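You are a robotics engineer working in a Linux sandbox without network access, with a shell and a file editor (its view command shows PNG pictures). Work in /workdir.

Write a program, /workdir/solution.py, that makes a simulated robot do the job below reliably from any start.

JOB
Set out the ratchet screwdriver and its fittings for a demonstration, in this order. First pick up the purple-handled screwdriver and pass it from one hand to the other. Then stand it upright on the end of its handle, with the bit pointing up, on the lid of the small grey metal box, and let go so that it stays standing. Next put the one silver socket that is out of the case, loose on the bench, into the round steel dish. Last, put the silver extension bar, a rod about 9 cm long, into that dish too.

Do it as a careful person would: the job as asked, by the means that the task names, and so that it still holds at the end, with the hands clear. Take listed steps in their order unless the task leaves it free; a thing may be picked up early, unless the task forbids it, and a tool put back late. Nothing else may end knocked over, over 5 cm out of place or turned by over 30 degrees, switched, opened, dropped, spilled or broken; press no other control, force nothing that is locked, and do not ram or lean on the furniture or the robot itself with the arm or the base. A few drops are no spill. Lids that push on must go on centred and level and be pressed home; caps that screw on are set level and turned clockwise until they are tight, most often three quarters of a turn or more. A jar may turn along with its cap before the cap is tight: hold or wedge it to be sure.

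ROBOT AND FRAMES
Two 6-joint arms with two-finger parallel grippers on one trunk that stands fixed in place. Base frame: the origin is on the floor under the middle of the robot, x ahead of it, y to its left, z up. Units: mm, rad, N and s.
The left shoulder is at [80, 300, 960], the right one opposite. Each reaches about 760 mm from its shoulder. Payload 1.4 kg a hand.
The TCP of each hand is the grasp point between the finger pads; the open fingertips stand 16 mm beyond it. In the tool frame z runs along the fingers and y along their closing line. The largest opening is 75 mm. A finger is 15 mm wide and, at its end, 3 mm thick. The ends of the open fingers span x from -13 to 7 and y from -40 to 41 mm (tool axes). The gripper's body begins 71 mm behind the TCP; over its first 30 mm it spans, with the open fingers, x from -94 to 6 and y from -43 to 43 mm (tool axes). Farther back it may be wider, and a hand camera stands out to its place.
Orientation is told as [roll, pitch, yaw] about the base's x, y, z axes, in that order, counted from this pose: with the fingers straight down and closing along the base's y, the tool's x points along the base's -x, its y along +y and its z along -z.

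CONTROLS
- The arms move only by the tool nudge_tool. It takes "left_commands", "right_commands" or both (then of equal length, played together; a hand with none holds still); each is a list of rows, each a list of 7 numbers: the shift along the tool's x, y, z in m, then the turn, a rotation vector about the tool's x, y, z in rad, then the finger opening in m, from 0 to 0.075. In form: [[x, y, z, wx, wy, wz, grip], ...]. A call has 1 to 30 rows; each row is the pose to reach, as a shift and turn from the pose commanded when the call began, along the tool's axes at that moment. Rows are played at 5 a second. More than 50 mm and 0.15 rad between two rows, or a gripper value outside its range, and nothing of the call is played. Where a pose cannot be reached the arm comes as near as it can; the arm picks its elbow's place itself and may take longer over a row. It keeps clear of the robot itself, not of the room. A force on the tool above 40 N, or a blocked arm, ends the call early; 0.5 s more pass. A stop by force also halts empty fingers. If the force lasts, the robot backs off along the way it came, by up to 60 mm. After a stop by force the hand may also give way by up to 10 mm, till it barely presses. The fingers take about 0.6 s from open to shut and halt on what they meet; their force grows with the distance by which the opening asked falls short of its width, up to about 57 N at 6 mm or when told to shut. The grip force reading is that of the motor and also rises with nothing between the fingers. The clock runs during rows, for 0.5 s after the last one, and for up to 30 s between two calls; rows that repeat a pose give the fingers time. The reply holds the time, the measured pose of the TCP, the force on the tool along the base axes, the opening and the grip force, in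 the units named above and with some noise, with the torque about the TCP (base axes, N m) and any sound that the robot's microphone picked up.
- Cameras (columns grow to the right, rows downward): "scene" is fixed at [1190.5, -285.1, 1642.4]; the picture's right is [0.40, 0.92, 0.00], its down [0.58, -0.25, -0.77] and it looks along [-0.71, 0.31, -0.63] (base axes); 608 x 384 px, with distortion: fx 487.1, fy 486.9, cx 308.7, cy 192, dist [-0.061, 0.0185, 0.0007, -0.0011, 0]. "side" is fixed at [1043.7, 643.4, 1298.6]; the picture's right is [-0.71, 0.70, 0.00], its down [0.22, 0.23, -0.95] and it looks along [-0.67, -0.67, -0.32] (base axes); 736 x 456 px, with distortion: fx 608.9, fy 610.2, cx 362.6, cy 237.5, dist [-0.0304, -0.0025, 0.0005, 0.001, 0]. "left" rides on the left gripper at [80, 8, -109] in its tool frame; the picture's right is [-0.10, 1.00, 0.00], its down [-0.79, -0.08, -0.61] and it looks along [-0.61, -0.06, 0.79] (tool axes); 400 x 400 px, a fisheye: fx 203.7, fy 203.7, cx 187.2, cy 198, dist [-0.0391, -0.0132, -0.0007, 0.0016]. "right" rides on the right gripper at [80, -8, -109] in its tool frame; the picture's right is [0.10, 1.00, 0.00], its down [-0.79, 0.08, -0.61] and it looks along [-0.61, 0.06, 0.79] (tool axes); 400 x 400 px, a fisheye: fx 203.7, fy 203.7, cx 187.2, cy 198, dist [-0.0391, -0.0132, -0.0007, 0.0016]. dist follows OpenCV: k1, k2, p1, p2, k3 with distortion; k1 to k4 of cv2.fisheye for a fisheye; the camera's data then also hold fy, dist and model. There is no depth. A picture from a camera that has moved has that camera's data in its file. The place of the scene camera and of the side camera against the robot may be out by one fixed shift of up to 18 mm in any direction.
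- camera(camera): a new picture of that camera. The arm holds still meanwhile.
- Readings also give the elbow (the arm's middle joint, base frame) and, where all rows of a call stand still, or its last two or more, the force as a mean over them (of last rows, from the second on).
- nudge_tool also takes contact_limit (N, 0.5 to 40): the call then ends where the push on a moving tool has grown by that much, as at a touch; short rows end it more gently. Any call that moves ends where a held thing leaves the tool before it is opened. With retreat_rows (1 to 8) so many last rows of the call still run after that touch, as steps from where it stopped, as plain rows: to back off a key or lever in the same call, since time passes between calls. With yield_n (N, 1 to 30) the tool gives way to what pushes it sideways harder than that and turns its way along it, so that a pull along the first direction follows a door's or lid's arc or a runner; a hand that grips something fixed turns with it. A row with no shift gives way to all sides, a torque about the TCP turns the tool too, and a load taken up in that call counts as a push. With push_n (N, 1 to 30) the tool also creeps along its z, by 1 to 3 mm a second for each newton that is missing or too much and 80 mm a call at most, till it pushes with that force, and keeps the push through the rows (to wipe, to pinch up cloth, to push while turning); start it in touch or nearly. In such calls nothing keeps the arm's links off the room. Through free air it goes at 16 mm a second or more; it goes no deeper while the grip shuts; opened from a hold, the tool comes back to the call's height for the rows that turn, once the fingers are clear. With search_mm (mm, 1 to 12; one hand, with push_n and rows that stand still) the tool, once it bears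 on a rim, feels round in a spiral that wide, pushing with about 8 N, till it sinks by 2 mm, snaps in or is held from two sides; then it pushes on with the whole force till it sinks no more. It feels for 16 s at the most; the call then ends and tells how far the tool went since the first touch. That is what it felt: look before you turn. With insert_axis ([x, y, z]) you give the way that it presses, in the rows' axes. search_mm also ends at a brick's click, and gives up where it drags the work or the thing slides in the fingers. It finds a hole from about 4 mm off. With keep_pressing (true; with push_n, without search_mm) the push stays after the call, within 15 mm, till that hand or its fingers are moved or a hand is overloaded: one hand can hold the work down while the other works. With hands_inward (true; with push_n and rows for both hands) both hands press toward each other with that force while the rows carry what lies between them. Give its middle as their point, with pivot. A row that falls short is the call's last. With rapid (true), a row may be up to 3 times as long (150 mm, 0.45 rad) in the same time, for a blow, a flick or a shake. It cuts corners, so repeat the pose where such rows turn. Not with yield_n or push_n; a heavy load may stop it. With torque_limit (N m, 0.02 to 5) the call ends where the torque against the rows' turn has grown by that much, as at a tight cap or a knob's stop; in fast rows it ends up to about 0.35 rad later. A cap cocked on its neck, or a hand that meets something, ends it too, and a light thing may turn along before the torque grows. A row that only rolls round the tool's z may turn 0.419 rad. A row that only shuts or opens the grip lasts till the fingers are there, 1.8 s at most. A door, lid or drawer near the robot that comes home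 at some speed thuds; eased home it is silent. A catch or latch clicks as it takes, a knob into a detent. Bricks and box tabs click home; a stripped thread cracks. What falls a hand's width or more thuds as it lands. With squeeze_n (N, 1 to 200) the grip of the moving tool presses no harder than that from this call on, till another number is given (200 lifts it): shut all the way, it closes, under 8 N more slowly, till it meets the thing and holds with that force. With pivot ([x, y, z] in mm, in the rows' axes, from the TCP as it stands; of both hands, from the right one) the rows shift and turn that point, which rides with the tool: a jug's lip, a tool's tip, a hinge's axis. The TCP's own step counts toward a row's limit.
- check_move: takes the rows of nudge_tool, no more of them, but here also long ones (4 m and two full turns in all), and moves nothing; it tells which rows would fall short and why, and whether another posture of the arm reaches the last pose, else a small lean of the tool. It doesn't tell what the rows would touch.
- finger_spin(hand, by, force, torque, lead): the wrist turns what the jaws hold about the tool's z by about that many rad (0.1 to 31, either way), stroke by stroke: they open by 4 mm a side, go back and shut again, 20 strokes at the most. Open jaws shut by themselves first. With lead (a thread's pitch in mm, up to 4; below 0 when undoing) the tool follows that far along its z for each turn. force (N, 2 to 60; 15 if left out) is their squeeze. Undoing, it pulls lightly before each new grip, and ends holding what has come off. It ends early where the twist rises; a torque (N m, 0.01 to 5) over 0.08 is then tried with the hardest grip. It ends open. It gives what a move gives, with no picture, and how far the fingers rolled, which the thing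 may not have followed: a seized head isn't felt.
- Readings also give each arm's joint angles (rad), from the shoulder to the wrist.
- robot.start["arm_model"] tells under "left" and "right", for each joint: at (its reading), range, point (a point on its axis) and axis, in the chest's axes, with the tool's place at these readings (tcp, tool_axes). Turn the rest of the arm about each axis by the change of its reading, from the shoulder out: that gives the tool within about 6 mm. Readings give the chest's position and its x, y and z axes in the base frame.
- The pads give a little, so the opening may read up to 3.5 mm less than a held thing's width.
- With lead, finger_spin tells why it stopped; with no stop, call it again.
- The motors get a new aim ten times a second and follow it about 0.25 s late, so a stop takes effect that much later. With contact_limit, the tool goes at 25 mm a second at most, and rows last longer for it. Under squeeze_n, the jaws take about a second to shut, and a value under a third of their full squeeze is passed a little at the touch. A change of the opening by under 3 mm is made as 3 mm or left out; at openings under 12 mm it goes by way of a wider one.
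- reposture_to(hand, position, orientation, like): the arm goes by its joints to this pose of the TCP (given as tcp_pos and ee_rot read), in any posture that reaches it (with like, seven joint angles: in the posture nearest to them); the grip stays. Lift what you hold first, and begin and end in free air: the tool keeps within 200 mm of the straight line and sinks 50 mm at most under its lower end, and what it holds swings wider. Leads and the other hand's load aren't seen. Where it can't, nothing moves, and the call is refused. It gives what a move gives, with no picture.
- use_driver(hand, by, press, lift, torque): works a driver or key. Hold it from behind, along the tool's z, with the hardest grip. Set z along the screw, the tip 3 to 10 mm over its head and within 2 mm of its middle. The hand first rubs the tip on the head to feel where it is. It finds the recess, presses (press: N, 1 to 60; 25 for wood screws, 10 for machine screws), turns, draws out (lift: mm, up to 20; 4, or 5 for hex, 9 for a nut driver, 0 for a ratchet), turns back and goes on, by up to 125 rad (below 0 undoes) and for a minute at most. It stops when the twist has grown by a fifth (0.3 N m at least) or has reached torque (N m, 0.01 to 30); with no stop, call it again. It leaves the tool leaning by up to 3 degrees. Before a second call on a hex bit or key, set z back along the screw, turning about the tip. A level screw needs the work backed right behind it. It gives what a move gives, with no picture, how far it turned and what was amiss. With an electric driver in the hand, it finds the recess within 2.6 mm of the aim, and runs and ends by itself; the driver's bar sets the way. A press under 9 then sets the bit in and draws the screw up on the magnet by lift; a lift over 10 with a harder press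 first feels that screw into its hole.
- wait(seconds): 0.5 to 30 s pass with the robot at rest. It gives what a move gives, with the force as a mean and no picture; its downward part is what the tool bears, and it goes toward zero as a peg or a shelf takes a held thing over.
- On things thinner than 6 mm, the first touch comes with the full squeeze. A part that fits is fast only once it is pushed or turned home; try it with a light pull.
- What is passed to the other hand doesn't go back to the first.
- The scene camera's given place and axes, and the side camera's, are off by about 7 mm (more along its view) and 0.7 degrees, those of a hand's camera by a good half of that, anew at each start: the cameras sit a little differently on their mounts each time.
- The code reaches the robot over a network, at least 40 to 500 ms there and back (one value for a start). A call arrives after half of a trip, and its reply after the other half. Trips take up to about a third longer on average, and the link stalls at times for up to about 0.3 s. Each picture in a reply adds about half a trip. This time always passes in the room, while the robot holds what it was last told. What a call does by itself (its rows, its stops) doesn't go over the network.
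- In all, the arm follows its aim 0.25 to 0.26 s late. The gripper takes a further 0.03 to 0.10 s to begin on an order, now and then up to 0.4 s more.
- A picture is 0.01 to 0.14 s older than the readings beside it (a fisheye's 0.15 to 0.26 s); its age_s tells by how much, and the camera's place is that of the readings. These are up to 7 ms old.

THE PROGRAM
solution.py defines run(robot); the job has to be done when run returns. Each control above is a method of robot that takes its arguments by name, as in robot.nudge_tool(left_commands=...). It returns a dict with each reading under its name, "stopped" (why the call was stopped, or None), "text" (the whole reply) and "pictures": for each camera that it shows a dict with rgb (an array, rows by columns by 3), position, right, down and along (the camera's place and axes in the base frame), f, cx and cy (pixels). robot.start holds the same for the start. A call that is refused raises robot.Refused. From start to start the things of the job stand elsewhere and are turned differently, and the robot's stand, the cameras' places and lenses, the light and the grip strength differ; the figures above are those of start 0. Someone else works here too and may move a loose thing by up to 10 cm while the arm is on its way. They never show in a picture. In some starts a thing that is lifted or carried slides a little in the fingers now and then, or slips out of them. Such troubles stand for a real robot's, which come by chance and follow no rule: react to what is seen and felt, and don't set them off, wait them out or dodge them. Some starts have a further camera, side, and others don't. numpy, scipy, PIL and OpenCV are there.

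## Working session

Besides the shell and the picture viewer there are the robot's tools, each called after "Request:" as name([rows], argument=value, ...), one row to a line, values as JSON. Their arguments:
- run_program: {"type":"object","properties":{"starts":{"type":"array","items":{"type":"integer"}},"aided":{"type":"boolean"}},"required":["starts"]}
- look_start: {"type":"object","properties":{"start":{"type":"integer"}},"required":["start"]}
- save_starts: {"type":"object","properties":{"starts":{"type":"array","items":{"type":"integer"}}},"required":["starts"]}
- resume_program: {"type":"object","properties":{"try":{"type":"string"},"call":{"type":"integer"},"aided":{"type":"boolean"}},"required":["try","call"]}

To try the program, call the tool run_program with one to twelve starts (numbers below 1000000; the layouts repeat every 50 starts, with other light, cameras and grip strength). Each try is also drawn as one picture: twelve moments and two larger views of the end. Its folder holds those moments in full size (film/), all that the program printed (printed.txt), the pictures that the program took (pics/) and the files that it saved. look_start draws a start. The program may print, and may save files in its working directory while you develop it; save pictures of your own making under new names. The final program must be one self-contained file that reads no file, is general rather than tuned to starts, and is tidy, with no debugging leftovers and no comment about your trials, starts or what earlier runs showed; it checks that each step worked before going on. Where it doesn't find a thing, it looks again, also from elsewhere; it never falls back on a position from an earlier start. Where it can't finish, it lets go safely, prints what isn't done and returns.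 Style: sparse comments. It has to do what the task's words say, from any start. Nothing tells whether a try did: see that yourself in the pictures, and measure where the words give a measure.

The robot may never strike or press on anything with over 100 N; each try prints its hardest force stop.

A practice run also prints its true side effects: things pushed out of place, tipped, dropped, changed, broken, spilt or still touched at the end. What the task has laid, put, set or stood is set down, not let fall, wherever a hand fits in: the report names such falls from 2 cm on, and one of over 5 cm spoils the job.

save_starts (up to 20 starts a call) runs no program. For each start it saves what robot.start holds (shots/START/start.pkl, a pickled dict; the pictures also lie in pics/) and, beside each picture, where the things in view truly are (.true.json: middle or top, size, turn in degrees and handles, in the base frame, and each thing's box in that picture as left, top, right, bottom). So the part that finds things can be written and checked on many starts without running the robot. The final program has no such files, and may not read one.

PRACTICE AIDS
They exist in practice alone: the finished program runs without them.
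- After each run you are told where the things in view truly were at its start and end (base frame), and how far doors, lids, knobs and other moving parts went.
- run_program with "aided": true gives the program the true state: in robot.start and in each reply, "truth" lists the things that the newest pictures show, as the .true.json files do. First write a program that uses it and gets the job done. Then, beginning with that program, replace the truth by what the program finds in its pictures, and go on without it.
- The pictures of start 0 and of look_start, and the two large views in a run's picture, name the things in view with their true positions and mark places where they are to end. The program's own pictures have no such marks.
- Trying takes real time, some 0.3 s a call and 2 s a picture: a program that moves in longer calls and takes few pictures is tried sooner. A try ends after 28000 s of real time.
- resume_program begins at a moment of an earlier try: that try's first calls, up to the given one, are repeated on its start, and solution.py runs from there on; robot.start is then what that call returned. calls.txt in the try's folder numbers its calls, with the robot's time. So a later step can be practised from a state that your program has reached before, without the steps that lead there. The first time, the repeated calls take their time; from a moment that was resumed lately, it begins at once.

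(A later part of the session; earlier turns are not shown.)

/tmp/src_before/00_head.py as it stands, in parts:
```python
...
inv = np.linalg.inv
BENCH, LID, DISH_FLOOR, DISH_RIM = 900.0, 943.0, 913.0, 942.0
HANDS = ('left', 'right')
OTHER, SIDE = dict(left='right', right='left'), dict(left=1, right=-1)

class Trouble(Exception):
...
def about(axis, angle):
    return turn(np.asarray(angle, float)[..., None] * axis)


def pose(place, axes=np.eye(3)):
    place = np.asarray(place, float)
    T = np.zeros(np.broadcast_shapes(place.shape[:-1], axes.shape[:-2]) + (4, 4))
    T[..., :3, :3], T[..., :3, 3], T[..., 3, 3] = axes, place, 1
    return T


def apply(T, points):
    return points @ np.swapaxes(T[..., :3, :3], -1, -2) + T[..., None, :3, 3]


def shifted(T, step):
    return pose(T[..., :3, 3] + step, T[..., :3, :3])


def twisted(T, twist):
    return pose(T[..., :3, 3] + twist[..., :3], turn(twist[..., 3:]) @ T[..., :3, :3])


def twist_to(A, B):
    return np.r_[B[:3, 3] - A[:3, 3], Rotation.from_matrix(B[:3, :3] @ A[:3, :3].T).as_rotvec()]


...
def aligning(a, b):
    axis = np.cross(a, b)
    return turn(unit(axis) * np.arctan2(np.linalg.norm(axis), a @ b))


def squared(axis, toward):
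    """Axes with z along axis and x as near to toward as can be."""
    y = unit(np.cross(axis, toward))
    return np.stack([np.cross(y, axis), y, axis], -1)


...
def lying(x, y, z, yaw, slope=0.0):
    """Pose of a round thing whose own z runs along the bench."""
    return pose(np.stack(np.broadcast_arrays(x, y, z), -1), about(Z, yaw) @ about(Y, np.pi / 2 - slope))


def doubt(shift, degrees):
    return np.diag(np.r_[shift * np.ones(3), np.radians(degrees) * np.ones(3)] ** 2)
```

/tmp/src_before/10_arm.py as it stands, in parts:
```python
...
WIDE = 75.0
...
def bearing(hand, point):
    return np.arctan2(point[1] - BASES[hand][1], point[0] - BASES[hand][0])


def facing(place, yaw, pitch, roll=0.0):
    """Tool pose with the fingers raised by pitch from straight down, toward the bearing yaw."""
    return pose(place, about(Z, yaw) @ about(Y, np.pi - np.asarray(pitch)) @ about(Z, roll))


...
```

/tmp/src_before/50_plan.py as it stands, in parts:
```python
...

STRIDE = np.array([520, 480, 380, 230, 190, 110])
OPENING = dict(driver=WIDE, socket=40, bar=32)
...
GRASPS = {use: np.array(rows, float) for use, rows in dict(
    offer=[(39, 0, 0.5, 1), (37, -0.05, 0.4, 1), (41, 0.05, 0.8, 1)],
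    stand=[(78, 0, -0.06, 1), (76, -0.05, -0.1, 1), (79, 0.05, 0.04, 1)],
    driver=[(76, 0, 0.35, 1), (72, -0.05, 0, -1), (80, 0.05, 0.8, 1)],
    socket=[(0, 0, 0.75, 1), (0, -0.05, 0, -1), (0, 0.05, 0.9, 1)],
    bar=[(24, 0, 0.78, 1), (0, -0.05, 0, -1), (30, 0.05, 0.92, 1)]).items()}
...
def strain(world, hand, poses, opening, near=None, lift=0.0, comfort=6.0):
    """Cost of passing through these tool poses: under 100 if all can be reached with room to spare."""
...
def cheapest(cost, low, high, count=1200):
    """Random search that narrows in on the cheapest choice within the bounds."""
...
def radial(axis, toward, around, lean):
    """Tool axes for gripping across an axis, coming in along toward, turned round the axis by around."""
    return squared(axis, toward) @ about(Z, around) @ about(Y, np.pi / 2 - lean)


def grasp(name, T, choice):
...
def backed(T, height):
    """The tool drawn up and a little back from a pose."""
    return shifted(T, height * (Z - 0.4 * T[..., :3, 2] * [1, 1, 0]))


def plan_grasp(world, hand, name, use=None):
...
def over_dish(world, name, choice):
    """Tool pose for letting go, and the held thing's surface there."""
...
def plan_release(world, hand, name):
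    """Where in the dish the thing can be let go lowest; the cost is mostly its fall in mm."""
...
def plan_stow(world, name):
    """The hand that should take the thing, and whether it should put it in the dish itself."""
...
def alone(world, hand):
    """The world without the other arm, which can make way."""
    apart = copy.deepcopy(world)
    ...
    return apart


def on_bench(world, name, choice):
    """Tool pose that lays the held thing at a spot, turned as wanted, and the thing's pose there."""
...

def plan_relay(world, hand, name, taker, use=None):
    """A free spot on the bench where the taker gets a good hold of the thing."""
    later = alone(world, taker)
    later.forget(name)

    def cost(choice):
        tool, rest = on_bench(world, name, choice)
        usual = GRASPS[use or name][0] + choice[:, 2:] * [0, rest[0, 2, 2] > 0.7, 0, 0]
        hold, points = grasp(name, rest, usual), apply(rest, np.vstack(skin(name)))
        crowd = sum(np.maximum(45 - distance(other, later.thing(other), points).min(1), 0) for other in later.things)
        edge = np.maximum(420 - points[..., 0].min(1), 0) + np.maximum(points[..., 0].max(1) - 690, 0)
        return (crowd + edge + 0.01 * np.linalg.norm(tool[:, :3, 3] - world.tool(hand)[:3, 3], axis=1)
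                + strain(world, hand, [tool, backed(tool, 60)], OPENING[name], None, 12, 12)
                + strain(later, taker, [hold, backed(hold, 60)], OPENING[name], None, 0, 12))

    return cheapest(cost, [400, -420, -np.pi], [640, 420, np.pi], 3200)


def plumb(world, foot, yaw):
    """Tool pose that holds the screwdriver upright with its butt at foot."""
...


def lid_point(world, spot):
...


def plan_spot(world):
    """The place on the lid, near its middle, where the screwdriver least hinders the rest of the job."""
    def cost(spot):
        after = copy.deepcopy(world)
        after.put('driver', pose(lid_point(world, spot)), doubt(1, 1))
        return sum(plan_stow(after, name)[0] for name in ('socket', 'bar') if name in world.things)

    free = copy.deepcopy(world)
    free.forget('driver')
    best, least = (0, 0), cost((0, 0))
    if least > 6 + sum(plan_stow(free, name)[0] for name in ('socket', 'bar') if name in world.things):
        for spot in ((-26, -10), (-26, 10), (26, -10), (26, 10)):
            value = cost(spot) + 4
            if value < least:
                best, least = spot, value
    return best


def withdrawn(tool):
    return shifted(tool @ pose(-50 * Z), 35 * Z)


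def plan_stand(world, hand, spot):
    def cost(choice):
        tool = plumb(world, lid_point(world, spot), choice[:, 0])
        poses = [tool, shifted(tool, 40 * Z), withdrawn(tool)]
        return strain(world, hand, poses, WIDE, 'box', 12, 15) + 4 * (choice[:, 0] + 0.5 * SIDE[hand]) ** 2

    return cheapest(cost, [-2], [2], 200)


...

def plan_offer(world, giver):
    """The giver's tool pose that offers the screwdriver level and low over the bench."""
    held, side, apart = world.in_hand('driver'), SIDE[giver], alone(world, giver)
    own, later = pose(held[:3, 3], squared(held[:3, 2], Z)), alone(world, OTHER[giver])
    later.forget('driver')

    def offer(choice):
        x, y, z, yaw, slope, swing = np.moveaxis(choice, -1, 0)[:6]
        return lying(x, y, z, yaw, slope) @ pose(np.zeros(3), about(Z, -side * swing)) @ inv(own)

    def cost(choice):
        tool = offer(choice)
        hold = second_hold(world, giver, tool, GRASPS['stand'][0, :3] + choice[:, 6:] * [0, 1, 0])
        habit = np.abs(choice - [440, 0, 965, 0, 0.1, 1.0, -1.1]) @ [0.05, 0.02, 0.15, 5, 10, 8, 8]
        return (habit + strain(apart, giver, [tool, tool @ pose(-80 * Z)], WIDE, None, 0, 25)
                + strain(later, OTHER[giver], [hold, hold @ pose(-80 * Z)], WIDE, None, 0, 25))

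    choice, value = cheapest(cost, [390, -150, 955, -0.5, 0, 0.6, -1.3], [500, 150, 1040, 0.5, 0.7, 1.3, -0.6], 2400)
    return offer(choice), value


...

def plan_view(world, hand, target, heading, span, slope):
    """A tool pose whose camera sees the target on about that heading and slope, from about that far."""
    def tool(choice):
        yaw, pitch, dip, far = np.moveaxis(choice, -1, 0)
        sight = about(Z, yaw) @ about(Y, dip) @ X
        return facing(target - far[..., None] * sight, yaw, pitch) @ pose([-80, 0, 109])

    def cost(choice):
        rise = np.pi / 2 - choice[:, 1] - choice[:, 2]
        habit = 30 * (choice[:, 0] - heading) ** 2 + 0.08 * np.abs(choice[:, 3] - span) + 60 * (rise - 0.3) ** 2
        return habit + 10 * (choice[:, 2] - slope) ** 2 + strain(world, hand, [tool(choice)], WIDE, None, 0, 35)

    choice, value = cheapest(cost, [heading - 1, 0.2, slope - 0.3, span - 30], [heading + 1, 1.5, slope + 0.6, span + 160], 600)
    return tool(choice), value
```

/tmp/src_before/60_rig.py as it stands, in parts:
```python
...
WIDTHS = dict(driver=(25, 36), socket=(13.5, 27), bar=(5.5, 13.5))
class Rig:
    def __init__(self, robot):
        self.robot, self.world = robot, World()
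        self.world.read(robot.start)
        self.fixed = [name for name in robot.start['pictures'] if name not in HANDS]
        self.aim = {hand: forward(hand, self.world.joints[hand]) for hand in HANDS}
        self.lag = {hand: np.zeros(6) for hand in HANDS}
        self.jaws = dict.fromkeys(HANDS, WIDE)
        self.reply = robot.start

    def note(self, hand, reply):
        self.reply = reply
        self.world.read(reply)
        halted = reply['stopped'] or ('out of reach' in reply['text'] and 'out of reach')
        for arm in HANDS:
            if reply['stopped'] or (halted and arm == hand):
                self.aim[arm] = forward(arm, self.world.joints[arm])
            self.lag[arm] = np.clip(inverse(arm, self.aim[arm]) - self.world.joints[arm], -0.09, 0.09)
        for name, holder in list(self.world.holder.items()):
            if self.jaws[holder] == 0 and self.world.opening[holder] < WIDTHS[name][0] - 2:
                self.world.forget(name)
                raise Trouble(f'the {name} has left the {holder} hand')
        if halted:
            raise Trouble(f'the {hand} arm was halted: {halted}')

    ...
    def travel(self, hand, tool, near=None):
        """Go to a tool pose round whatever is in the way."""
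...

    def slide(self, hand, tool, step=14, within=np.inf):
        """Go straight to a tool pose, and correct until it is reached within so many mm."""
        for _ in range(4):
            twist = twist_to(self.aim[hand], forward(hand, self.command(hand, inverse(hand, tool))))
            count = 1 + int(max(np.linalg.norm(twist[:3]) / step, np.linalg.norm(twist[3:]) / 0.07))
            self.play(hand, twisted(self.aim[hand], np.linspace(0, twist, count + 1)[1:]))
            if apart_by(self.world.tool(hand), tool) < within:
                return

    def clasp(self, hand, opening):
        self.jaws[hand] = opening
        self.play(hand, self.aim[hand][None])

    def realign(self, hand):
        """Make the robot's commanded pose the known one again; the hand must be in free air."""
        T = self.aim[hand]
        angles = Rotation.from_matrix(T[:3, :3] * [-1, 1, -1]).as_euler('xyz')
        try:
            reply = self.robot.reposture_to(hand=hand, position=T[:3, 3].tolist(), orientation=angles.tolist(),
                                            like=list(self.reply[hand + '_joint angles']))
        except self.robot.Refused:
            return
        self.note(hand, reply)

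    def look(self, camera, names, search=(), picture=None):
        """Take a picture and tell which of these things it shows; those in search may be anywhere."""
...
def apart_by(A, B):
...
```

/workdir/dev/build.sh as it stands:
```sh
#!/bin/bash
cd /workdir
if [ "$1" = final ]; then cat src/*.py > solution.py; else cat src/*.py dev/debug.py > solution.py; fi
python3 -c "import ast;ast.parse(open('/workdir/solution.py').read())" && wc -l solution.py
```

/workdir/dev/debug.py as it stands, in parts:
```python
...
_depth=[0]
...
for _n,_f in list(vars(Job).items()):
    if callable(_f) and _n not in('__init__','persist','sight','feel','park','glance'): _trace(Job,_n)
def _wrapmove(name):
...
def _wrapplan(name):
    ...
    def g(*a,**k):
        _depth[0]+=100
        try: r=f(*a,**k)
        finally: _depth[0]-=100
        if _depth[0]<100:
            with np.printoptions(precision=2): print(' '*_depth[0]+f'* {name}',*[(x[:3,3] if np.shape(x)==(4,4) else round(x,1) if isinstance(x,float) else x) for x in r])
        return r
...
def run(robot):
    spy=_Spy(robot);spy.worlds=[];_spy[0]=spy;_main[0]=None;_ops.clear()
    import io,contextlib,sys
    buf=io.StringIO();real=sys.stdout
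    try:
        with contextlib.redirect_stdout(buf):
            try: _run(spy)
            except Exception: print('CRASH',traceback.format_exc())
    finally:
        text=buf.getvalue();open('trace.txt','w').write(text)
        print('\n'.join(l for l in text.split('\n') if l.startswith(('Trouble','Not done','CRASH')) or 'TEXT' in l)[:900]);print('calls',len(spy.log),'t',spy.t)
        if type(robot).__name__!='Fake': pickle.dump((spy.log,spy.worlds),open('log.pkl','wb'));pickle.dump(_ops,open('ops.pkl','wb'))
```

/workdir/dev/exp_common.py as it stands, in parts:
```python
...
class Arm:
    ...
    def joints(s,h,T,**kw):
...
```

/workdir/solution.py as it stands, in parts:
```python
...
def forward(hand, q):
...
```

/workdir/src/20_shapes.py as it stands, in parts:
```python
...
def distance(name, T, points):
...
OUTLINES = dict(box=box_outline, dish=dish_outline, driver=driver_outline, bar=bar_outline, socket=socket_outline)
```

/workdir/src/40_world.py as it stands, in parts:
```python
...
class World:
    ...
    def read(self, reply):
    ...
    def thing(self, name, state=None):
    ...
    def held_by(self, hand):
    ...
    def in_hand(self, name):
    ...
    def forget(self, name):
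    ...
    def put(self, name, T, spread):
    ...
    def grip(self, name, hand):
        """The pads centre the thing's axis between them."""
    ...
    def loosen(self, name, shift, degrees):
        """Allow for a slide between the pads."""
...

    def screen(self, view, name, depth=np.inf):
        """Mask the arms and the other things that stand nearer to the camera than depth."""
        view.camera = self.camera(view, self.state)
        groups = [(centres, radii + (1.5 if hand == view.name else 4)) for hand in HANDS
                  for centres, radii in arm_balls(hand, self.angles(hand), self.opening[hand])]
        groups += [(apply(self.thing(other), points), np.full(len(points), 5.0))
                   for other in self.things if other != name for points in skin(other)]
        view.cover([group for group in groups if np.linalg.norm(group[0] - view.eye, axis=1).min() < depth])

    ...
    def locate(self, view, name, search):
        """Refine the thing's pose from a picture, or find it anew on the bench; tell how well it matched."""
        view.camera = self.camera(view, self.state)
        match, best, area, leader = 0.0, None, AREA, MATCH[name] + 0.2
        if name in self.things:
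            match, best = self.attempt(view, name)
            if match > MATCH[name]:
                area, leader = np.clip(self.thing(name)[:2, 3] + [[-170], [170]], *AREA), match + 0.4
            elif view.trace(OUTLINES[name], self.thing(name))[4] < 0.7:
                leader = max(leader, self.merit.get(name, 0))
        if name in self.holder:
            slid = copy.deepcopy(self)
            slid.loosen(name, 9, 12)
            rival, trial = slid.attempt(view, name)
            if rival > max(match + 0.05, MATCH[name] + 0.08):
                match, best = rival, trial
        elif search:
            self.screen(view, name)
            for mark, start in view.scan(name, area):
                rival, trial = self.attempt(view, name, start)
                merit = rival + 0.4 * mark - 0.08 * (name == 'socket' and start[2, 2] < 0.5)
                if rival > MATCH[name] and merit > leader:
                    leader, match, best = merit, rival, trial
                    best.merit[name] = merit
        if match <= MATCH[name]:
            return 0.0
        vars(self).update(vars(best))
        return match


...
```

View /tmp/show.png

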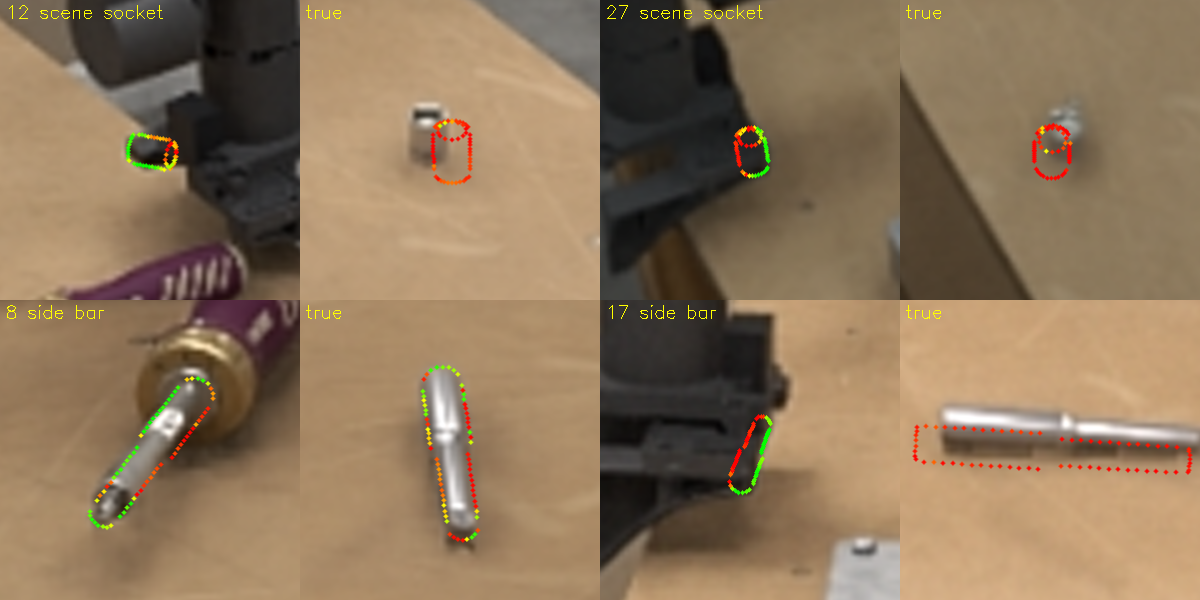

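```bash
cd /workdir; python3 - <<'EOF'
p='/workdir/src/40_world.py';s=open(p).read()
s=s.replace("def screen(self, view, name, depth=np.inf):","def screen(self, view, name, depth=np.inf, margin=4):")
s=s.replace("(1.5 if hand == view.name else 4)","(1.5 if hand == view.name else margin)")
s=s.replace("""            self.screen(view, name)
            for mark""","""            self.screen(view, name, margin=18)
            for mark""")
open(p,'w').write(s)

p='/workdir/src/60_rig.py';s=open(p).read()
s=s.replace("""    def slide(self, hand, tool, step=14, within=np.inf):
        \"\"\"Go straight to a tool pose, and correct until it is reached within so many mm.\"\"\"
        for _ in range(4):
""","""    def slide(self, hand, tool, step=14, within=np.inf, tries=4):
        \"\"\"Go straight to a tool pose, and correct until it is reached within so many mm.\"\"\"
        for _ in range(tries):
""")
open(p,'w').write(s)

p='/workdir/src/50_plan.py';s=open(p).read()
a=s.index("def plan_spot(world):");b=s.index("def withdrawn(tool):")
s=s[:a]+'''def plan_spots(world):
    """Places on the lid, best first: its middle, unless the screwdriver would hinder the rest of the job there."""
    def hindrance(spot=None):
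        after = copy.deepcopy(world)
        after.forget('driver')
        if spot:
            after.put('driver', pose(lid_point(world, spot)), doubt(1, 1))
        return sum(plan_stow(after, name)[0] for name in ('socket', 'bar') if name in world.things)

    middle = hindrance(SPOTS[0])
    if middle < hindrance() + 12:
        return SPOTS
    return sorted(SPOTS, key=lambda spot: hindrance(spot) + 10 if any(spot) else middle)


'''+s[b:]
s=s.replace("""STRIDE = ""","""SPOTS = [(0, 0), (-26, -10), (-26, 10), (26, -10), (26, 10)]
STRIDE = """,1)
a=s.index("def plan_offer(world, giver):");b=s.index("def plan_view(")
s=s[:a]+'''def plan_offer(world):
    """The giver's tool pose that offers the screwdriver level and low over free bench."""
    held, apart, later = world.in_hand('driver'), alone(world, GIVER), alone(world, TAKER)
    own = pose(held[:3, 3], squared(held[:3, 2], Z))
    later.forget('driver')

    def offer(choice):
        x, y, z, yaw, slope, swing = np.moveaxis(choice, -1, 0)[:6]
        return lying(x, y, z, yaw, slope) @ pose(np.zeros(3), about(Z, swing)) @ inv(own)

    def cost(choice):
        tool = offer(choice)
        hold = second_hold(world, tool, GRASPS['stand'][0, :3] + choice[:, 6:] * [0, 1, 0])
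        shadow = apply(tool @ held, np.arange(0, 221, 20)[:, None] * Z) * [1, 1, 0] + (BENCH + 10) * Z
        habit = np.abs(choice - [440, 0, 965, 0, 0.1, 1.0, 1.1]) @ [0.05, 0.02, 0.15, 5, 10, 8, 8]
        return (habit + 0.12 * crowding(later, shadow, 55)
                + strain(apart, GIVER, [tool, tool @ pose(-80 * Z)], WIDE, None, 0, 25)
                + strain(later, TAKER, [hold, hold @ pose(-80 * Z)], WIDE, None, 0, 25))

    choice, value = cheapest(cost, [390, -200, 955, -0.5, 0, 0.6, 0.6], [500, 150, 1040, 0.5, 0.7, 1.3, 1.3], 2400)
    return offer(choice), value


def plan_take(world):
    usual, low, high = GRASPS['stand'][:, :3]

    def cost(choice):
        hold = second_hold(world, world.tool(GIVER), choice)
        habit = np.abs(choice - usual - [0, 1.1, 0]) @ [0.6, 5, 50]
        return habit + sum(strain(world, TAKER, [hold @ pose(-back * Z)], opening, 'driver', 0, 12)
                           for back, opening in ((80, WIDE), (0, WIDE), (0, 42))) / 2

    return cheapest(cost, low + [0, 0.3, 0], high + [3, 1.4, 0], 400)


'''+s[b:]
a=s.index("def plan_stand(");b=s.index("def plan_offer(world):")
s=s[:a]+'''def plan_stand(world, spots):
    """The first of the spots that the taker can reach with the screwdriver upright, and its bearing there."""
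    for spot in spots:
        def cost(choice):
            tool = plumb(world, lid_point(world, spot), choice[:, 0])
            poses = [tool, shifted(tool, 40 * Z), withdrawn(tool)]
            return strain(world, TAKER, poses, WIDE, 'box', 12, 15) + 4 * (choice[:, 0] + 0.5) ** 2

        (yaw,), value = cheapest(cost, [-2], [2], 200)
        if value < 100:
            break
    return (spot, yaw), value


def second_hold(world, tool, choice):
    """The taker's tool pose on the handle, across from the giver's."""
    along, around, lean = np.moveaxis(choice, -1, 0)
    T = tool @ world.in_hand('driver')
    axes = radial(T[..., :3, 2], -tool[..., :3, 2], around, lean)
    return pose(T[..., :3, 3] + along[..., None] * T[..., :3, 2], axes)


'''+s[b:]
s=s.replace("""def plan_relay(""",'''def crowding(world, points, wanted):
    return sum(np.maximum(wanted - distance(name, world.thing(name), points).min(1), 0) for name in world.things)


def plan_relay(''')
s=s.replace("""        crowd = sum(np.maximum(45 - distance(other, later.thing(other), points).min(1), 0) for other in later.things)
""","")
s=s.replace("return (crowd + edge + 0.01","return (crowding(later, points, 45) + edge + 0.01")
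open(p,'w').write(s)

p='/workdir/src/00_head.py';s=open(p).read()
s=s.replace("HANDS = ('left', 'right')\n","HANDS = TAKER, GIVER = 'left', 'right'\n")
open(p,'w').write(s)
EOF
cat > src/70_job.py <<'EOF'

# ---------------------------------------------------------------- the job

PARK = {hand: facing([330, 330 * SIDE[hand], 1090], -0.35 * SIDE[hand], 0.6) for hand in HANDS}
SURVEY = [(470, 150), (620, 130), (470, 400), (650, 350), (480, -30), (400, 560)]


class Job(Rig):
    def __init__(self, robot):
        super().__init__(robot)
        self.use = None  # what the thing in hand is grasped for
        self.passed = False
        self.spots = None

    def begin(self):
        for camera, picture in self.robot.start['pictures'].items():
            self.look(camera, OUTLINES if camera in self.fixed else (), OUTLINES, picture)
        for hand in HANDS:
            tool = self.world.tool(hand)
            self.slide(hand, shifted(tool, [-8, 0, max(1015 - tool[2, 3], 0)]), 25)
        for hand in HANDS:
            self.park(hand)
        for hand in HANDS:
            self.look(hand, OUTLINES, OUTLINES)
        for name in OUTLINES:
            if name not in self.world.things:
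                self.find(name)

    def park(self, hand):
        if apart_by(self.world.tool(hand), PARK[hand]) > 25:
            self.travel(hand, PARK[hand])
        if hand in self.upset:
            self.realign(hand)

    def glance(self, name, cameras):
        return any([name in self.look(camera, {'box', 'dish', name}, {name}) for camera in cameras])

    def find(self, name):
        """Look for a thing from afar, then from one place over the bench after another."""
        if self.glance(name, self.fixed):
            return
        free = [hand for hand in HANDS if not self.world.held_by(hand)]
        for hand in free:
            self.park(hand)
        if self.glance(name, free + self.fixed):
            return
        for x, y in SURVEY:
            for hand in free:
                target = np.array([x, y * SIDE[hand], BENCH])
                tool, cost = plan_view(self.world, hand, target, bearing(hand, target), 260, 0.8)
                if cost < 100:
                    self.travel(hand, tool)
                    seen = name in self.look(hand, OUTLINES, {name})
                    self.park(hand)
                    if seen:
                        return
        raise Trouble(f'the {name} is not to be found')

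    def confirm(self, name, *groups):
        """Make sure that a thing is where it was, with one group of cameras after another till it is seen."""
        world = self.world
        before = world.thing(name)
        if not any(any([name in self.look(camera, OUTLINES, {name}) for camera in group]) for group in groups):
            world.forget(name)
            raise Trouble(f'the {name} is not where it was')
        away = twist_to(before, world.thing(name))
        if np.linalg.norm(away[:3]) > 16 or np.linalg.norm(away[3:]) > 0.25:
            raise Trouble(f'the {name} is seen to lie elsewhere')

    def feasible(self, plan, what):
        """The plan's choice; without one, the thing in hand is to be laid down and taken anew."""
        choice, cost = plan
        if cost >= 100:
            self.use = None
            raise Trouble(f'there is no room to {what}')
        return choice

    def pick(self, hand, name, use):
        world = self.world
        self.park(OTHER[hand])
        self.clasp(hand, OPENING[name])
        choice = self.feasible(plan_grasp(world, hand, name, use), f'take the {name}')

        def hold(height):
            return backed(grasp(name, world.thing(name), choice), height)

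        self.travel(hand, hold(60), name)
        self.confirm(name, [hand], self.fixed, [OTHER[hand]])
        self.slide(hand, hold(42), within=4)
        for height, within in ((26, 2.5), (9, 2)):
            self.slide(hand, hold(height), 10, within)
            self.confirm(name, [hand], self.fixed, [OTHER[hand]])
        self.slide(hand, hold(0), 6, 1.3, 3)
        self.seize(hand, name, use)
        self.slide(hand, backed(world.tool(hand), 60), within=8)
        self.feel(hand, name)

    def seize(self, hand, name, use):
        self.clasp(hand, 0)
        if not WIDTHS[name][0] < self.world.opening[hand] < WIDTHS[name][1]:
            self.clasp(hand, OPENING[name])
            raise Trouble(f'the {hand} hand has missed the {name}')
        self.world.grip(name, hand)
        self.use = use

    def feel(self, hand, name):
        """See how the thing sits in the fingers now."""
        self.world.loosen(name, 3, 5)
        return name in self.look(hand, OUTLINES)

    def release(self, hand, name, opening, rest):
        self.world.put(name, rest, doubt(3, 3))
        self.clasp(hand, opening)

    def relay(self, hand, name, taker, use):
        """Lay the thing down where the taker can get at it."""
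        world = self.world
        self.park(OTHER[hand])
        choice = self.feasible(plan_relay(world, hand, name, taker, use), f'lay the {name} down')
        self.travel(hand, backed(on_bench(world, name, choice)[0], 60))
        self.feel(hand, name)
        tool, rest = on_bench(world, name, choice)
        self.slide(hand, backed(tool, 20), within=3)
        self.slide(hand, tool, 5, 1.5, 3)
        self.release(hand, name, OPENING[name], rest)
        self.slide(hand, backed(world.tool(hand), 60))
        self.look(hand, OUTLINES, {name})

    def hand_over(self):
        world = self.world
        self.park(TAKER)
        self.clasp(TAKER, WIDE)
        offer = self.feasible(plan_offer(world), 'offer the screwdriver')
        self.travel(GIVER, offer)
        self.slide(GIVER, offer, within=4)
        self.feel(GIVER, 'driver')

        def hold(back):
            choice = self.feasible(plan_take(world), 'take over the screwdriver')
            return second_hold(world, world.tool(GIVER), choice) @ pose(-back * Z)

        self.travel(TAKER, hold(80), 'driver')
        for back, step, within in ((40, 12, 2.5), (0, 12, 2.5), (0, 6, 1.5)):
            if 'driver' not in self.look(TAKER, OUTLINES) and back:
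                raise Trouble('the second hand does not see the screwdriver')
            self.slide(TAKER, hold(back), step, within)
        self.seize(TAKER, 'driver', 'stand')
        self.clasp(GIVER, 46)
        self.passed = True
        self.slide(GIVER, world.tool(GIVER) @ pose(-80 * Z))
        self.clasp(GIVER, WIDE)
        self.slide(TAKER, shifted(world.tool(TAKER), 15 * Z), within=6)
        self.feel(TAKER, 'driver')

    def stand(self):
        world = self.world
        self.park(GIVER)
        self.find('box')
        spot, yaw = self.feasible(plan_stand(world, self.spots), 'stand the screwdriver')

        def upright(height):
            return plumb(world, lid_point(world, spot) + height * Z, yaw)

        self.travel(TAKER, upright(45), 'box')
        self.slide(TAKER, upright(35), within=4)
        self.feel(TAKER, 'driver')
        for angle, height in ((1.0, 20), (2.1, 10), (1.57, 4)):
            tool, cost = plan_view(world, GIVER, lid_point(world, spot) + 90 * Z, yaw + angle, 240, 0.3)
            if cost < 100:
                self.travel(GIVER, tool)
            self.confirm('box', [GIVER], self.fixed, [TAKER])
            self.slide(TAKER, upright(height), 6, 1.2)
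        seen = self.feel(TAKER, 'driver')
        if 'driver' not in self.look(GIVER, OUTLINES) and not seen:
            raise Trouble('the screwdriver is not seen over the box')
        self.slide(TAKER, upright(3), 3, 0.8)
        self.slide(TAKER, upright(-1), 1.5)
        for _ in range(3):
            self.slide(TAKER, plumb(world, world.thing('driver')[:3, 3], yaw), 2, 0.7, 3)
            self.look(GIVER, OUTLINES)
            T = world.thing('driver')
            if np.hypot(*T[:2, 2]) < np.radians(1.5) and T[2, 3] < LID + 4:
                break
            self.slide(TAKER, upright(0), 2)
        else:
            raise Trouble('the screwdriver does not come to stand upright')
        self.release(TAKER, 'driver', WIDE, pose([*T[:2, 3], LID], aligning(T[:3, 2], Z) @ T[:3, :3]))
        self.slide(TAKER, withdrawn(world.tool(TAKER)), 8)
        self.confirm('driver', HANDS, self.fixed)

    def standing(self):
        world = self.world
        if 'driver' in world.holder or not {'driver', 'box'} <= set(world.things):
            return False
        T = world.thing('driver')
        return T[2, 2] > 0.98 and distance('box', world.thing('box'), T[:3, 3] - 15 * Z) < 0

    def set_driver(self):
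        world = self.world
        self.spots = self.spots or plan_spots(world)
        for _ in range(10):
            hand, use = (TAKER, 'stand') if self.passed else (GIVER, 'offer')
            if 'driver' not in world.holder:
                self.find('driver')
                if self.standing():
                    return
                if plan_grasp(alone(world, hand), hand, 'driver', use)[1] >= 100:
                    costs = {h: plan_grasp(alone(world, h), h, 'driver', None)[1] + 60 * (h != hand) for h in HANDS}
                    hand, use = min(costs, key=costs.get), None
                self.pick(hand, 'driver', use)
            elif self.use == 'offer':
                self.hand_over()
            elif self.use == 'stand':
                self.stand()
                if self.standing():
                    return
            else:
                self.relay(world.holder['driver'], 'driver', hand, use)
        raise Trouble('the screwdriver cannot be taken the right way')

    def deliver(self, hand, name):
        world = self.world
        self.park(OTHER[hand])
        self.find('dish')
        choice = self.feasible(plan_release(world, hand, name), 'reach the dish')
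        self.travel(hand, backed(over_dish(world, name, choice)[0], 50), 'dish')
        world.loosen(name, 3, 5)
        self.confirm('dish', [*self.fixed, OTHER[hand], hand])
        choice = self.feasible(plan_release(world, hand, name), 'reach the dish')
        self.slide(hand, backed(over_dish(world, name, choice)[0], 20), 10, 3)
        self.look(hand, OUTLINES)
        self.slide(hand, over_dish(world, name, choice)[0], 5, 1.5, 3)
        self.release(hand, name, world.opening[hand] + 14, world.thing(name))
        self.slide(hand, backed(world.tool(hand), 55), 10)
        self.park(hand)
        self.clasp(hand, WIDE)
        self.glance('dish', self.fixed or [hand])
        self.look(hand, OUTLINES, {name})

    def stowed(self, name):
        world = self.world
        if name in world.holder or not {name, 'dish'} <= set(world.things):
            return False
        return np.linalg.norm(world.thing(name)[:2, 3] - world.thing('dish')[:2, 3]) < 66

    def stow(self, name):
        world = self.world
        for _ in range(8):
            hand = world.holder.get(name)
            if self.stowed(name):
                return
            if hand and self.use == 'dish':
                self.deliver(hand, name)
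            elif hand:
                self.relay(hand, name, OTHER[hand], None)
            else:
                if 'dish' not in world.things:
                    self.find('dish')
                self.find(name)
                cost, hand, direct = plan_stow(world, name)
                if not hand:
                    world.forget(name)
                    raise Trouble(f'neither hand can get at the {name}')
                self.pick(hand, name, 'dish' if direct else None)
        raise Trouble(f'the {name} does not get into the dish')

    def clear(self):
        """Draw the empty hands back from whatever they are at, and park them."""
        world = self.world
        for hand in HANDS:
            tool = world.tool(hand)
            if world.held_by(hand) or apart_by(tool, PARK[hand]) < 25:
                continue
            self.clasp(hand, self.jaws[hand] or self.spread[hand])
            ways = [backed(tool, 55), withdrawn(tool), tool @ pose(-70 * Z)]
            paths = [twisted(tool, np.linspace(0, twist_to(tool, way), 4)[1:, None]) for way in ways]
            costs = [sum(strain(world, hand, [T], world.opening[hand])[0] for T in path) for path in paths]
            if min(costs) < 1000:
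                self.slide(hand, ways[np.argmin(costs)])
        for hand in HANDS:
            if not world.held_by(hand):
                self.park(hand)

    def finish(self):
        """Check with the hands clear that the screwdriver still stands."""
        self.clear()
        if not self.glance('driver', [*HANDS, *self.fixed]) or not self.standing():
            self.set_driver()
            self.clear()

    def abandon(self):
        for name, hand in list(self.world.holder.items()):
            self.relay(hand, name, hand, None)
        self.clear()

    def persist(self, step, *arguments):
        """Try a step until it works, and tell whether it did."""
        for attempt in range(8):
            try:
                if attempt:
                    self.clear()
                step(*arguments)
                return True
            except (Trouble, self.robot.Refused) as trouble:
                print(f'Trouble: {trouble}.')
        return False


def run(robot):
    job = Job(robot)
    steps = [('finding the things', job.begin),
             ('passing the screwdriver and standing it on the box', job.set_driver),
             ('putting the socket in the dish', job.stow, 'socket'),
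             ('putting the extension bar in the dish', job.stow, 'bar'),
             ('leaving the screwdriver standing with the hands clear', job.finish)]
    while steps and job.persist(*steps[0][1:]):
        steps.pop(0)
    if steps:
        job.persist(job.abandon)
        print('Not done: ' + '; '.join(step[0] for step in steps) + '.')
    else:
        print('Done.')
EOF
grep -n "use or name\|use=None" src/50_plan.py
```

```text
121:def plan_grasp(world, hand, name, use=None):
122:    T, (usual, low, high) = world.thing(name), GRASPS[use or name]
210:def plan_relay(world, hand, name, taker, use=None):
217:        usual = GRASPS[use or name][0] + choice[:, 2:] * [0, rest[0, 2, 2] > 0.7, 0, 0]
```

```bash
cd /workdir; python3 - <<'EOF'
p='/workdir/src/50_plan.py';s=open(p).read()
s=s.replace("GRASPS[use or name][0]","GRASPS.get(use, GRASPS[name])[0]").replace("GRASPS[use or name]","GRASPS.get(use, GRASPS[name])")
s=s.replace("def plan_relay(world, hand, name, taker, use=None):","def plan_relay(world, hand, name, taker, use):")
open(p,'w').write(s)

p='/workdir/src/60_rig.py';s=open(p).read()
s=s.replace("""        self.jaws = dict.fromkeys(HANDS, WIDE)
""","""        self.jaws, self.gape = dict.fromkeys(HANDS, WIDE), dict.fromkeys(HANDS, WIDE)
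        self.upset = set()
""")
s=s.replace("""                self.aim[arm] = forward(arm, self.world.joints[arm])
            self.lag""","""                self.aim[arm] = forward(arm, self.world.joints[arm])
                self.upset.add(arm)
            self.lag""")
s=s.replace("""        self.jaws[hand] = opening
""","""        self.jaws[hand], self.gape[hand] = opening, opening or self.gape[hand]
""")
s=s.replace("""        T = self.aim[hand]
        angles""","""        T = self.aim[hand]
        self.upset.discard(hand)
        angles""")
open(p,'w').write(s)

p='/workdir/src/70_job.py';s=open(p).read()
s=s.replace("""        self.spots = None

    def begin(self):
        for camera, picture in self.robot.start['pictures'].items():
            self.look(camera, OUTLINES if camera in self.fixed else (), OUTLINES, picture)
""","""        self.spots = None
        self.misses = dict.fromkeys(OUTLINES, 0)
        for camera, picture in robot.start['pictures'].items():
            self.look(camera, OUTLINES if camera in self.fixed else (), OUTLINES, picture)

    def begin(self):
""")
s=s.replace("""        free = [hand for hand""","""        self.world.merit.pop(name, None)
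        free = [hand for hand""")
s=s.replace("""        raise Trouble(f'the {name} is not to be found')
""","""        if name not in self.world.things:
            raise Trouble(f'the {name} is not to be found')
""")
s=s.replace("""        if not any(any([name in self.look(camera, OUTLINES, {name}) for camera in group]) for group in groups):
            world.forget(name)
            raise Trouble(f'the {name} is not where it was')
""","""        seen = any(any([name in self.look(camera, OUTLINES, {name}) for camera in group]) for group in groups)
        if not seen and self.misses[name] < 3:
            self.misses[name] += 1
            raise Trouble(f'the {name} is not seen where it was')
""")
s=s.replace("""        self.confirm('driver', HANDS, self.fixed)
""","""        if not self.glance('driver', HANDS) and not self.glance('driver', self.fixed):
            world.forget('driver')
""")
s=s.replace("""        self.release(hand, name, world.opening[hand] + 14, world.thing(name))
        self.slide(hand, backed(world.tool(hand), 55), 10)
        self.park(hand)
        self.clasp(hand, WIDE)
        self.glance('dish', self.fixed or [hand])
        self.look(hand, OUTLINES, {name})
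""","""        rest = world.thing(name)
        self.release(hand, name, world.opening[hand] + 14, rest)
        self.slide(hand, backed(world.tool(hand), 55), 10)
        if name in self.look(hand, OUTLINES, {name}) and not self.stowed(name):
            self.park(hand)
            if name not in self.look(hand, OUTLINES):
                world.put(name, rest, doubt(3, 3))
""")
s=s.replace("""                if 'dish' not in world.things:
                    self.find('dish')
""","")
s=s.replace("self.jaws[hand] or self.spread[hand]","self.gape[hand]")
s=s.replace("""        if 'driver' in world.holder or not {'driver', 'box'} <= set(world.things):
            return False""","""        if 'driver' in world.holder or 'driver' not in world.things:
            return False""")
s=s.replace("""        if name in world.holder or not {name, 'dish'} <= set(world.things):
            return False""","""        if name in world.holder or name not in world.things:
            return False""")
s=s.replace("""        if not self.glance('driver', [*HANDS, *self.fixed]) or not self.standing():
            self.set_driver()
""","""        if not self.glance('driver', [*HANDS, *self.fixed]):
            self.world.forget('driver')
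        if not self.standing():
            self.set_driver()
""")
open(p,'w').write(s)
p='/workdir/dev/debug.py';s=open(p).read()
s=s.replace("('__init__','persist','sight','feel','park','glance')","('__init__','persist','confirm','feel','park','glance','feasible','standing','stowed')")
s=s.replace("l.startswith(('Trouble','Not done','CRASH')) or 'TEXT' in l)[:900])","l.startswith(('Trouble','Not done','CRASH')) or 'REFUSED' in l)[:700])")
s=s.replace("with np.printoptions(precision=2): print(' '*_depth[0]+f'* {name}',*[(x[:3,3] if np.shape(x)==(4,4) else round(x,1) if isinstance(x,float) else x) for x in r])","with np.printoptions(precision=2): print(' '*_depth[0]+f'* {name}',*[(x[:3,3] if isinstance(x,np.ndarray) and x.shape==(4,4) else round(x,1) if isinstance(x,float) else x) for x in r])")
open(p,'w').write(s)
EOF
dev/build.sh; python3 -m pyflakes solution.py 2>/dev/null | head
```

```text
1544 solution.py
```

Request:
run_program(starts=[15,2,3], aided=true)

```text
start 15: the program ran to its end; ended at 267 s after 153 calls; force stops 0; side effects: none; picture: runs/012_start15/film.png
truly, at the start (base frame, mm): ratchet screwdriver middle [402.0, -300.0, 916.0], turned -90.0 degrees; box cover plate middle [430.0, 200.0, 941.0], turned -90.0 degrees; thirteen millimetre socket middle [487.0, -94.0, 912.0], turned -36.0 degrees; steel parts dish middle [645.0, 115.0, 921.0], turned -162.0 degrees; extension bar middle [574.0, -19.0, 906.0], turned -90.0 degrees; die-cast box middle [430.0, 200.0, 920.0], turned -90.0 degrees; ratchet collar middle [463.0, -300.0, 917.0], turned to -0.0 degrees (shut -24.0, open 24.0); magnetic bit holder middle [510.0, -300.0, 919.0], turned to -0.0 degrees (shut 0.0, open 360.0); cross-head bit middle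 [556.0, -300.0, 920.0], turned -90.0 degrees
truly, at the end (base frame, mm): ratchet screwdriver middle [429.0, 197.0, 997.0], turned -21.0 degrees; box cover plate middle [430.0, 200.0, 941.0], turned -90.0 degrees; thirteen millimetre socket middle [621.0, 92.0, 926.0], turned 27.0 degrees; steel parts dish middle [645.0, 115.0, 921.0], turned -162.0 degrees; extension bar middle [634.0, 130.0, 920.0], turned -86.0 degrees; magnetic bit holder middle [429.0, 197.0, 1105.0], turned to -0.0 degrees (shut 0.0, open 360.0); ratchet collar middle [429.0, 197.0, 1057.0], turned to -0.0 degrees (shut -24.0, open 24.0); cross-head bit middle [429.0, 197.0, 1151.0], turned -21.0 degrees; die-cast box middle [430.0, 200.0, 920.0], turned -90.0 degrees
truly, parts that move: ratchet collar turns from -24 (shut) to 24 (open) degrees: -0 at the start, -0 to -0 on the way, -0 at the end; magnetic bit holder turns from 0 (shut) to 360 (open) degrees: -0 at the start, -0 to -0 on the way, -0 at the end; clear bit cover turns from 0 (shut) to 200 (open) degrees: 200 at the start, 200 to 200 on the way, 200 at the end; purple case lid turns from 0 (shut) to 191 (open) degrees: 190.6 at the start, 190.6 to 190.6 on the way, 190.6 at the end

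calls 154 t 265.1

start 2: the program ran to its end; ended at 285 s after 153 calls; force stops 0; side effects: none; picture: runs/012_start2/film.png
truly, at the start (base frame, mm): ratchet screwdriver middle [452.0, -300.0, 916.0], turned -90.0 degrees; box cover plate middle [480.0, 200.0, 941.0], turned -90.0 degrees; thirteen millimetre socket middle [515.0, 107.0, 912.0], turned 148.0 degrees; steel parts dish middle [726.0, 194.0, 921.0], turned 71.0 degrees; extension bar middle [624.0, -19.0, 906.0], turned -90.0 degrees; front cover screw middle [452.0, 248.0, 941.0], turned -90.0 degrees; die-cast box middle [480.0, 200.0, 920.0], turned -90.0 degrees; ratchet collar middle [513.0, -300.0, 917.0], turned to -0.0 degrees (shut -24.0, open 24.0); magnetic bit holder middle [560.0, -300.0, 919.0], turned to -0.0 degrees (shut 0.0, open 360.0); back cover screw middle [508.0, 152.0, 941.0], turned -90.0 degrees; cross-head bit middle [606.0, -300.0, 920.0], turned -90.0 degrees
truly, at the end (base frame, mm): ratchet screwdriver middle [480.0, 200.0, 997.0], turned -2.0 degrees; box cover plate middle [480.0, 200.0, 941.0], turned -90.0 degrees; thirteen millimetre socket middle [713.0, 219.0, 926.0], turned 77.0 degrees; steel parts dish middle [726.0, 194.0, 921.0], turned 71.0 degrees; extension bar middle [718.0, 168.0, 920.0], turned -121.0 degrees; magnetic bit holder middle [480.0, 200.0, 1105.0], turned to 0.0 degrees (shut 0.0, open 360.0); ratchet collar middle [480.0, 200.0, 1057.0], turned to 0.0 degrees (shut -24.0, open 24.0); cross-head bit middle [480.0, 200.0, 1151.0], turned -2.0 degrees; front cover screw middle [452.0, 248.0, 941.0], turned -90.0 degrees; die-cast box middle [480.0, 200.0, 920.0], turned -90.0 degrees; back cover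 screw middle [508.0, 152.0, 941.0], turned -90.0 degrees
truly, parts that move: ratchet collar turns from -24 (shut) to 24 (open) degrees: -0 at the start, -0 to -0 on the way, 0 at the end; magnetic bit holder turns from 0 (shut) to 360 (open) degrees: -0 at the start, -0 to -0 on the way, 0 at the end; clear bit cover turns from 0 (shut) to 200 (open) degrees: 200 at the start, 200 to 200 on the way, 200 at the end; purple case lid turns from 0 (shut) to 191 (open) degrees: 190.6 at the start, 190.6 to 190.6 on the way, 190.6 at the end

calls 154 t 282.2

start 3: the program ran to its end; ended at 560 s after 252 calls; force stops 0; side effects: none; picture: runs/012_start3/film.png
truly, at the start (base frame, mm): ratchet screwdriver middle [452.0, -400.0, 916.0], turned -90.0 degrees; box cover plate middle [480.0, 100.0, 941.0], turned -90.0 degrees; thirteen millimetre socket middle [403.0, -86.0, 912.0], turned -156.0 degrees; steel parts dish middle [790.0, 57.0, 921.0], turned 133.0 degrees; extension bar middle [624.0, -119.0, 906.0], turned -90.0 degrees; front cover screw middle [452.0, 148.0, 941.0], turned -90.0 degrees; ratchet collar middle [513.0, -400.0, 917.0], turned to -0.0 degrees (shut -24.0, open 24.0); die-cast box middle [480.0, 100.0, 920.0], turned -90.0 degrees; magnetic bit holder middle [560.0, -400.0, 919.0], turned to -0.0 degrees (shut 0.0, open 360.0); back cover screw middle [508.0, 52.0, 941.0], turned -90.0 degrees; cross-head bit middle [606.0, -400.0, 920.0], turned -90.0 degrees
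truly, at the end (base frame, mm): ratchet screwdriver middle [481.0, 98.0, 997.0], turned -2.0 degrees; box cover plate middle [480.0, 100.0, 941.0], turned -90.0 degrees; thirteen millimetre socket middle [761.0, 84.0, 926.0], turned -148.0 degrees; steel parts dish middle [790.0, 57.0, 921.0], turned 133.0 degrees; extension bar middle [566.0, -112.0, 906.0], turned -128.0 degrees; magnetic bit holder middle [481.0, 98.0, 1105.0], turned to -0.0 degrees (shut 0.0, open 360.0); cross-head bit middle [481.0, 98.0, 1151.0], turned -2.0 degrees; ratchet collar middle [481.0, 98.0, 1057.0], turned to -0.0 degrees (shut -24.0, open 24.0); die-cast box middle [480.0, 100.0, 920.0], turned -90.0 degrees; back cover screw middle [508.0, 52.0, 941.0], turned -90.0 degrees
truly, parts that move: ratchet collar turns from -24 (shut) to 24 (open) degrees: -0 at the start, -0 to -0 on the way, -0 at the end; magnetic bit holder turns from 0 (shut) to 360 (open) degrees: -0 at the start, -0 to -0 on the way, -0 at the end; clear bit cover turns from 0 (shut) to 200 (open) degrees: 200 at the start, 200 to 200 on the way, 200 at the end; purple case lid turns from 0 (shut) to 191 (open) degrees: 190.6 at the start, 190.6 to 190.6 on the way, 190.6 at the end
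Trouble: the screwdriver is not seen over the box.
Trouble: the bar is seen to lie elsewhere.
Trouble: the bar is seen to lie elsewhere.
Trouble: the bar is seen to lie elsewhere.
Trouble: the bar is seen to lie elsewhere.
Trouble: the bar is seen to lie elsewhere.
Trouble: the bar is seen to lie elsewhere.
Trouble: the bar is seen to lie elsewhere.
Trouble: the bar is seen to lie elsewhere.
Not done: putting the extension bar in the dish; leaving the screwdriver standing with the hands clear.
calls 253 t 559.9
```

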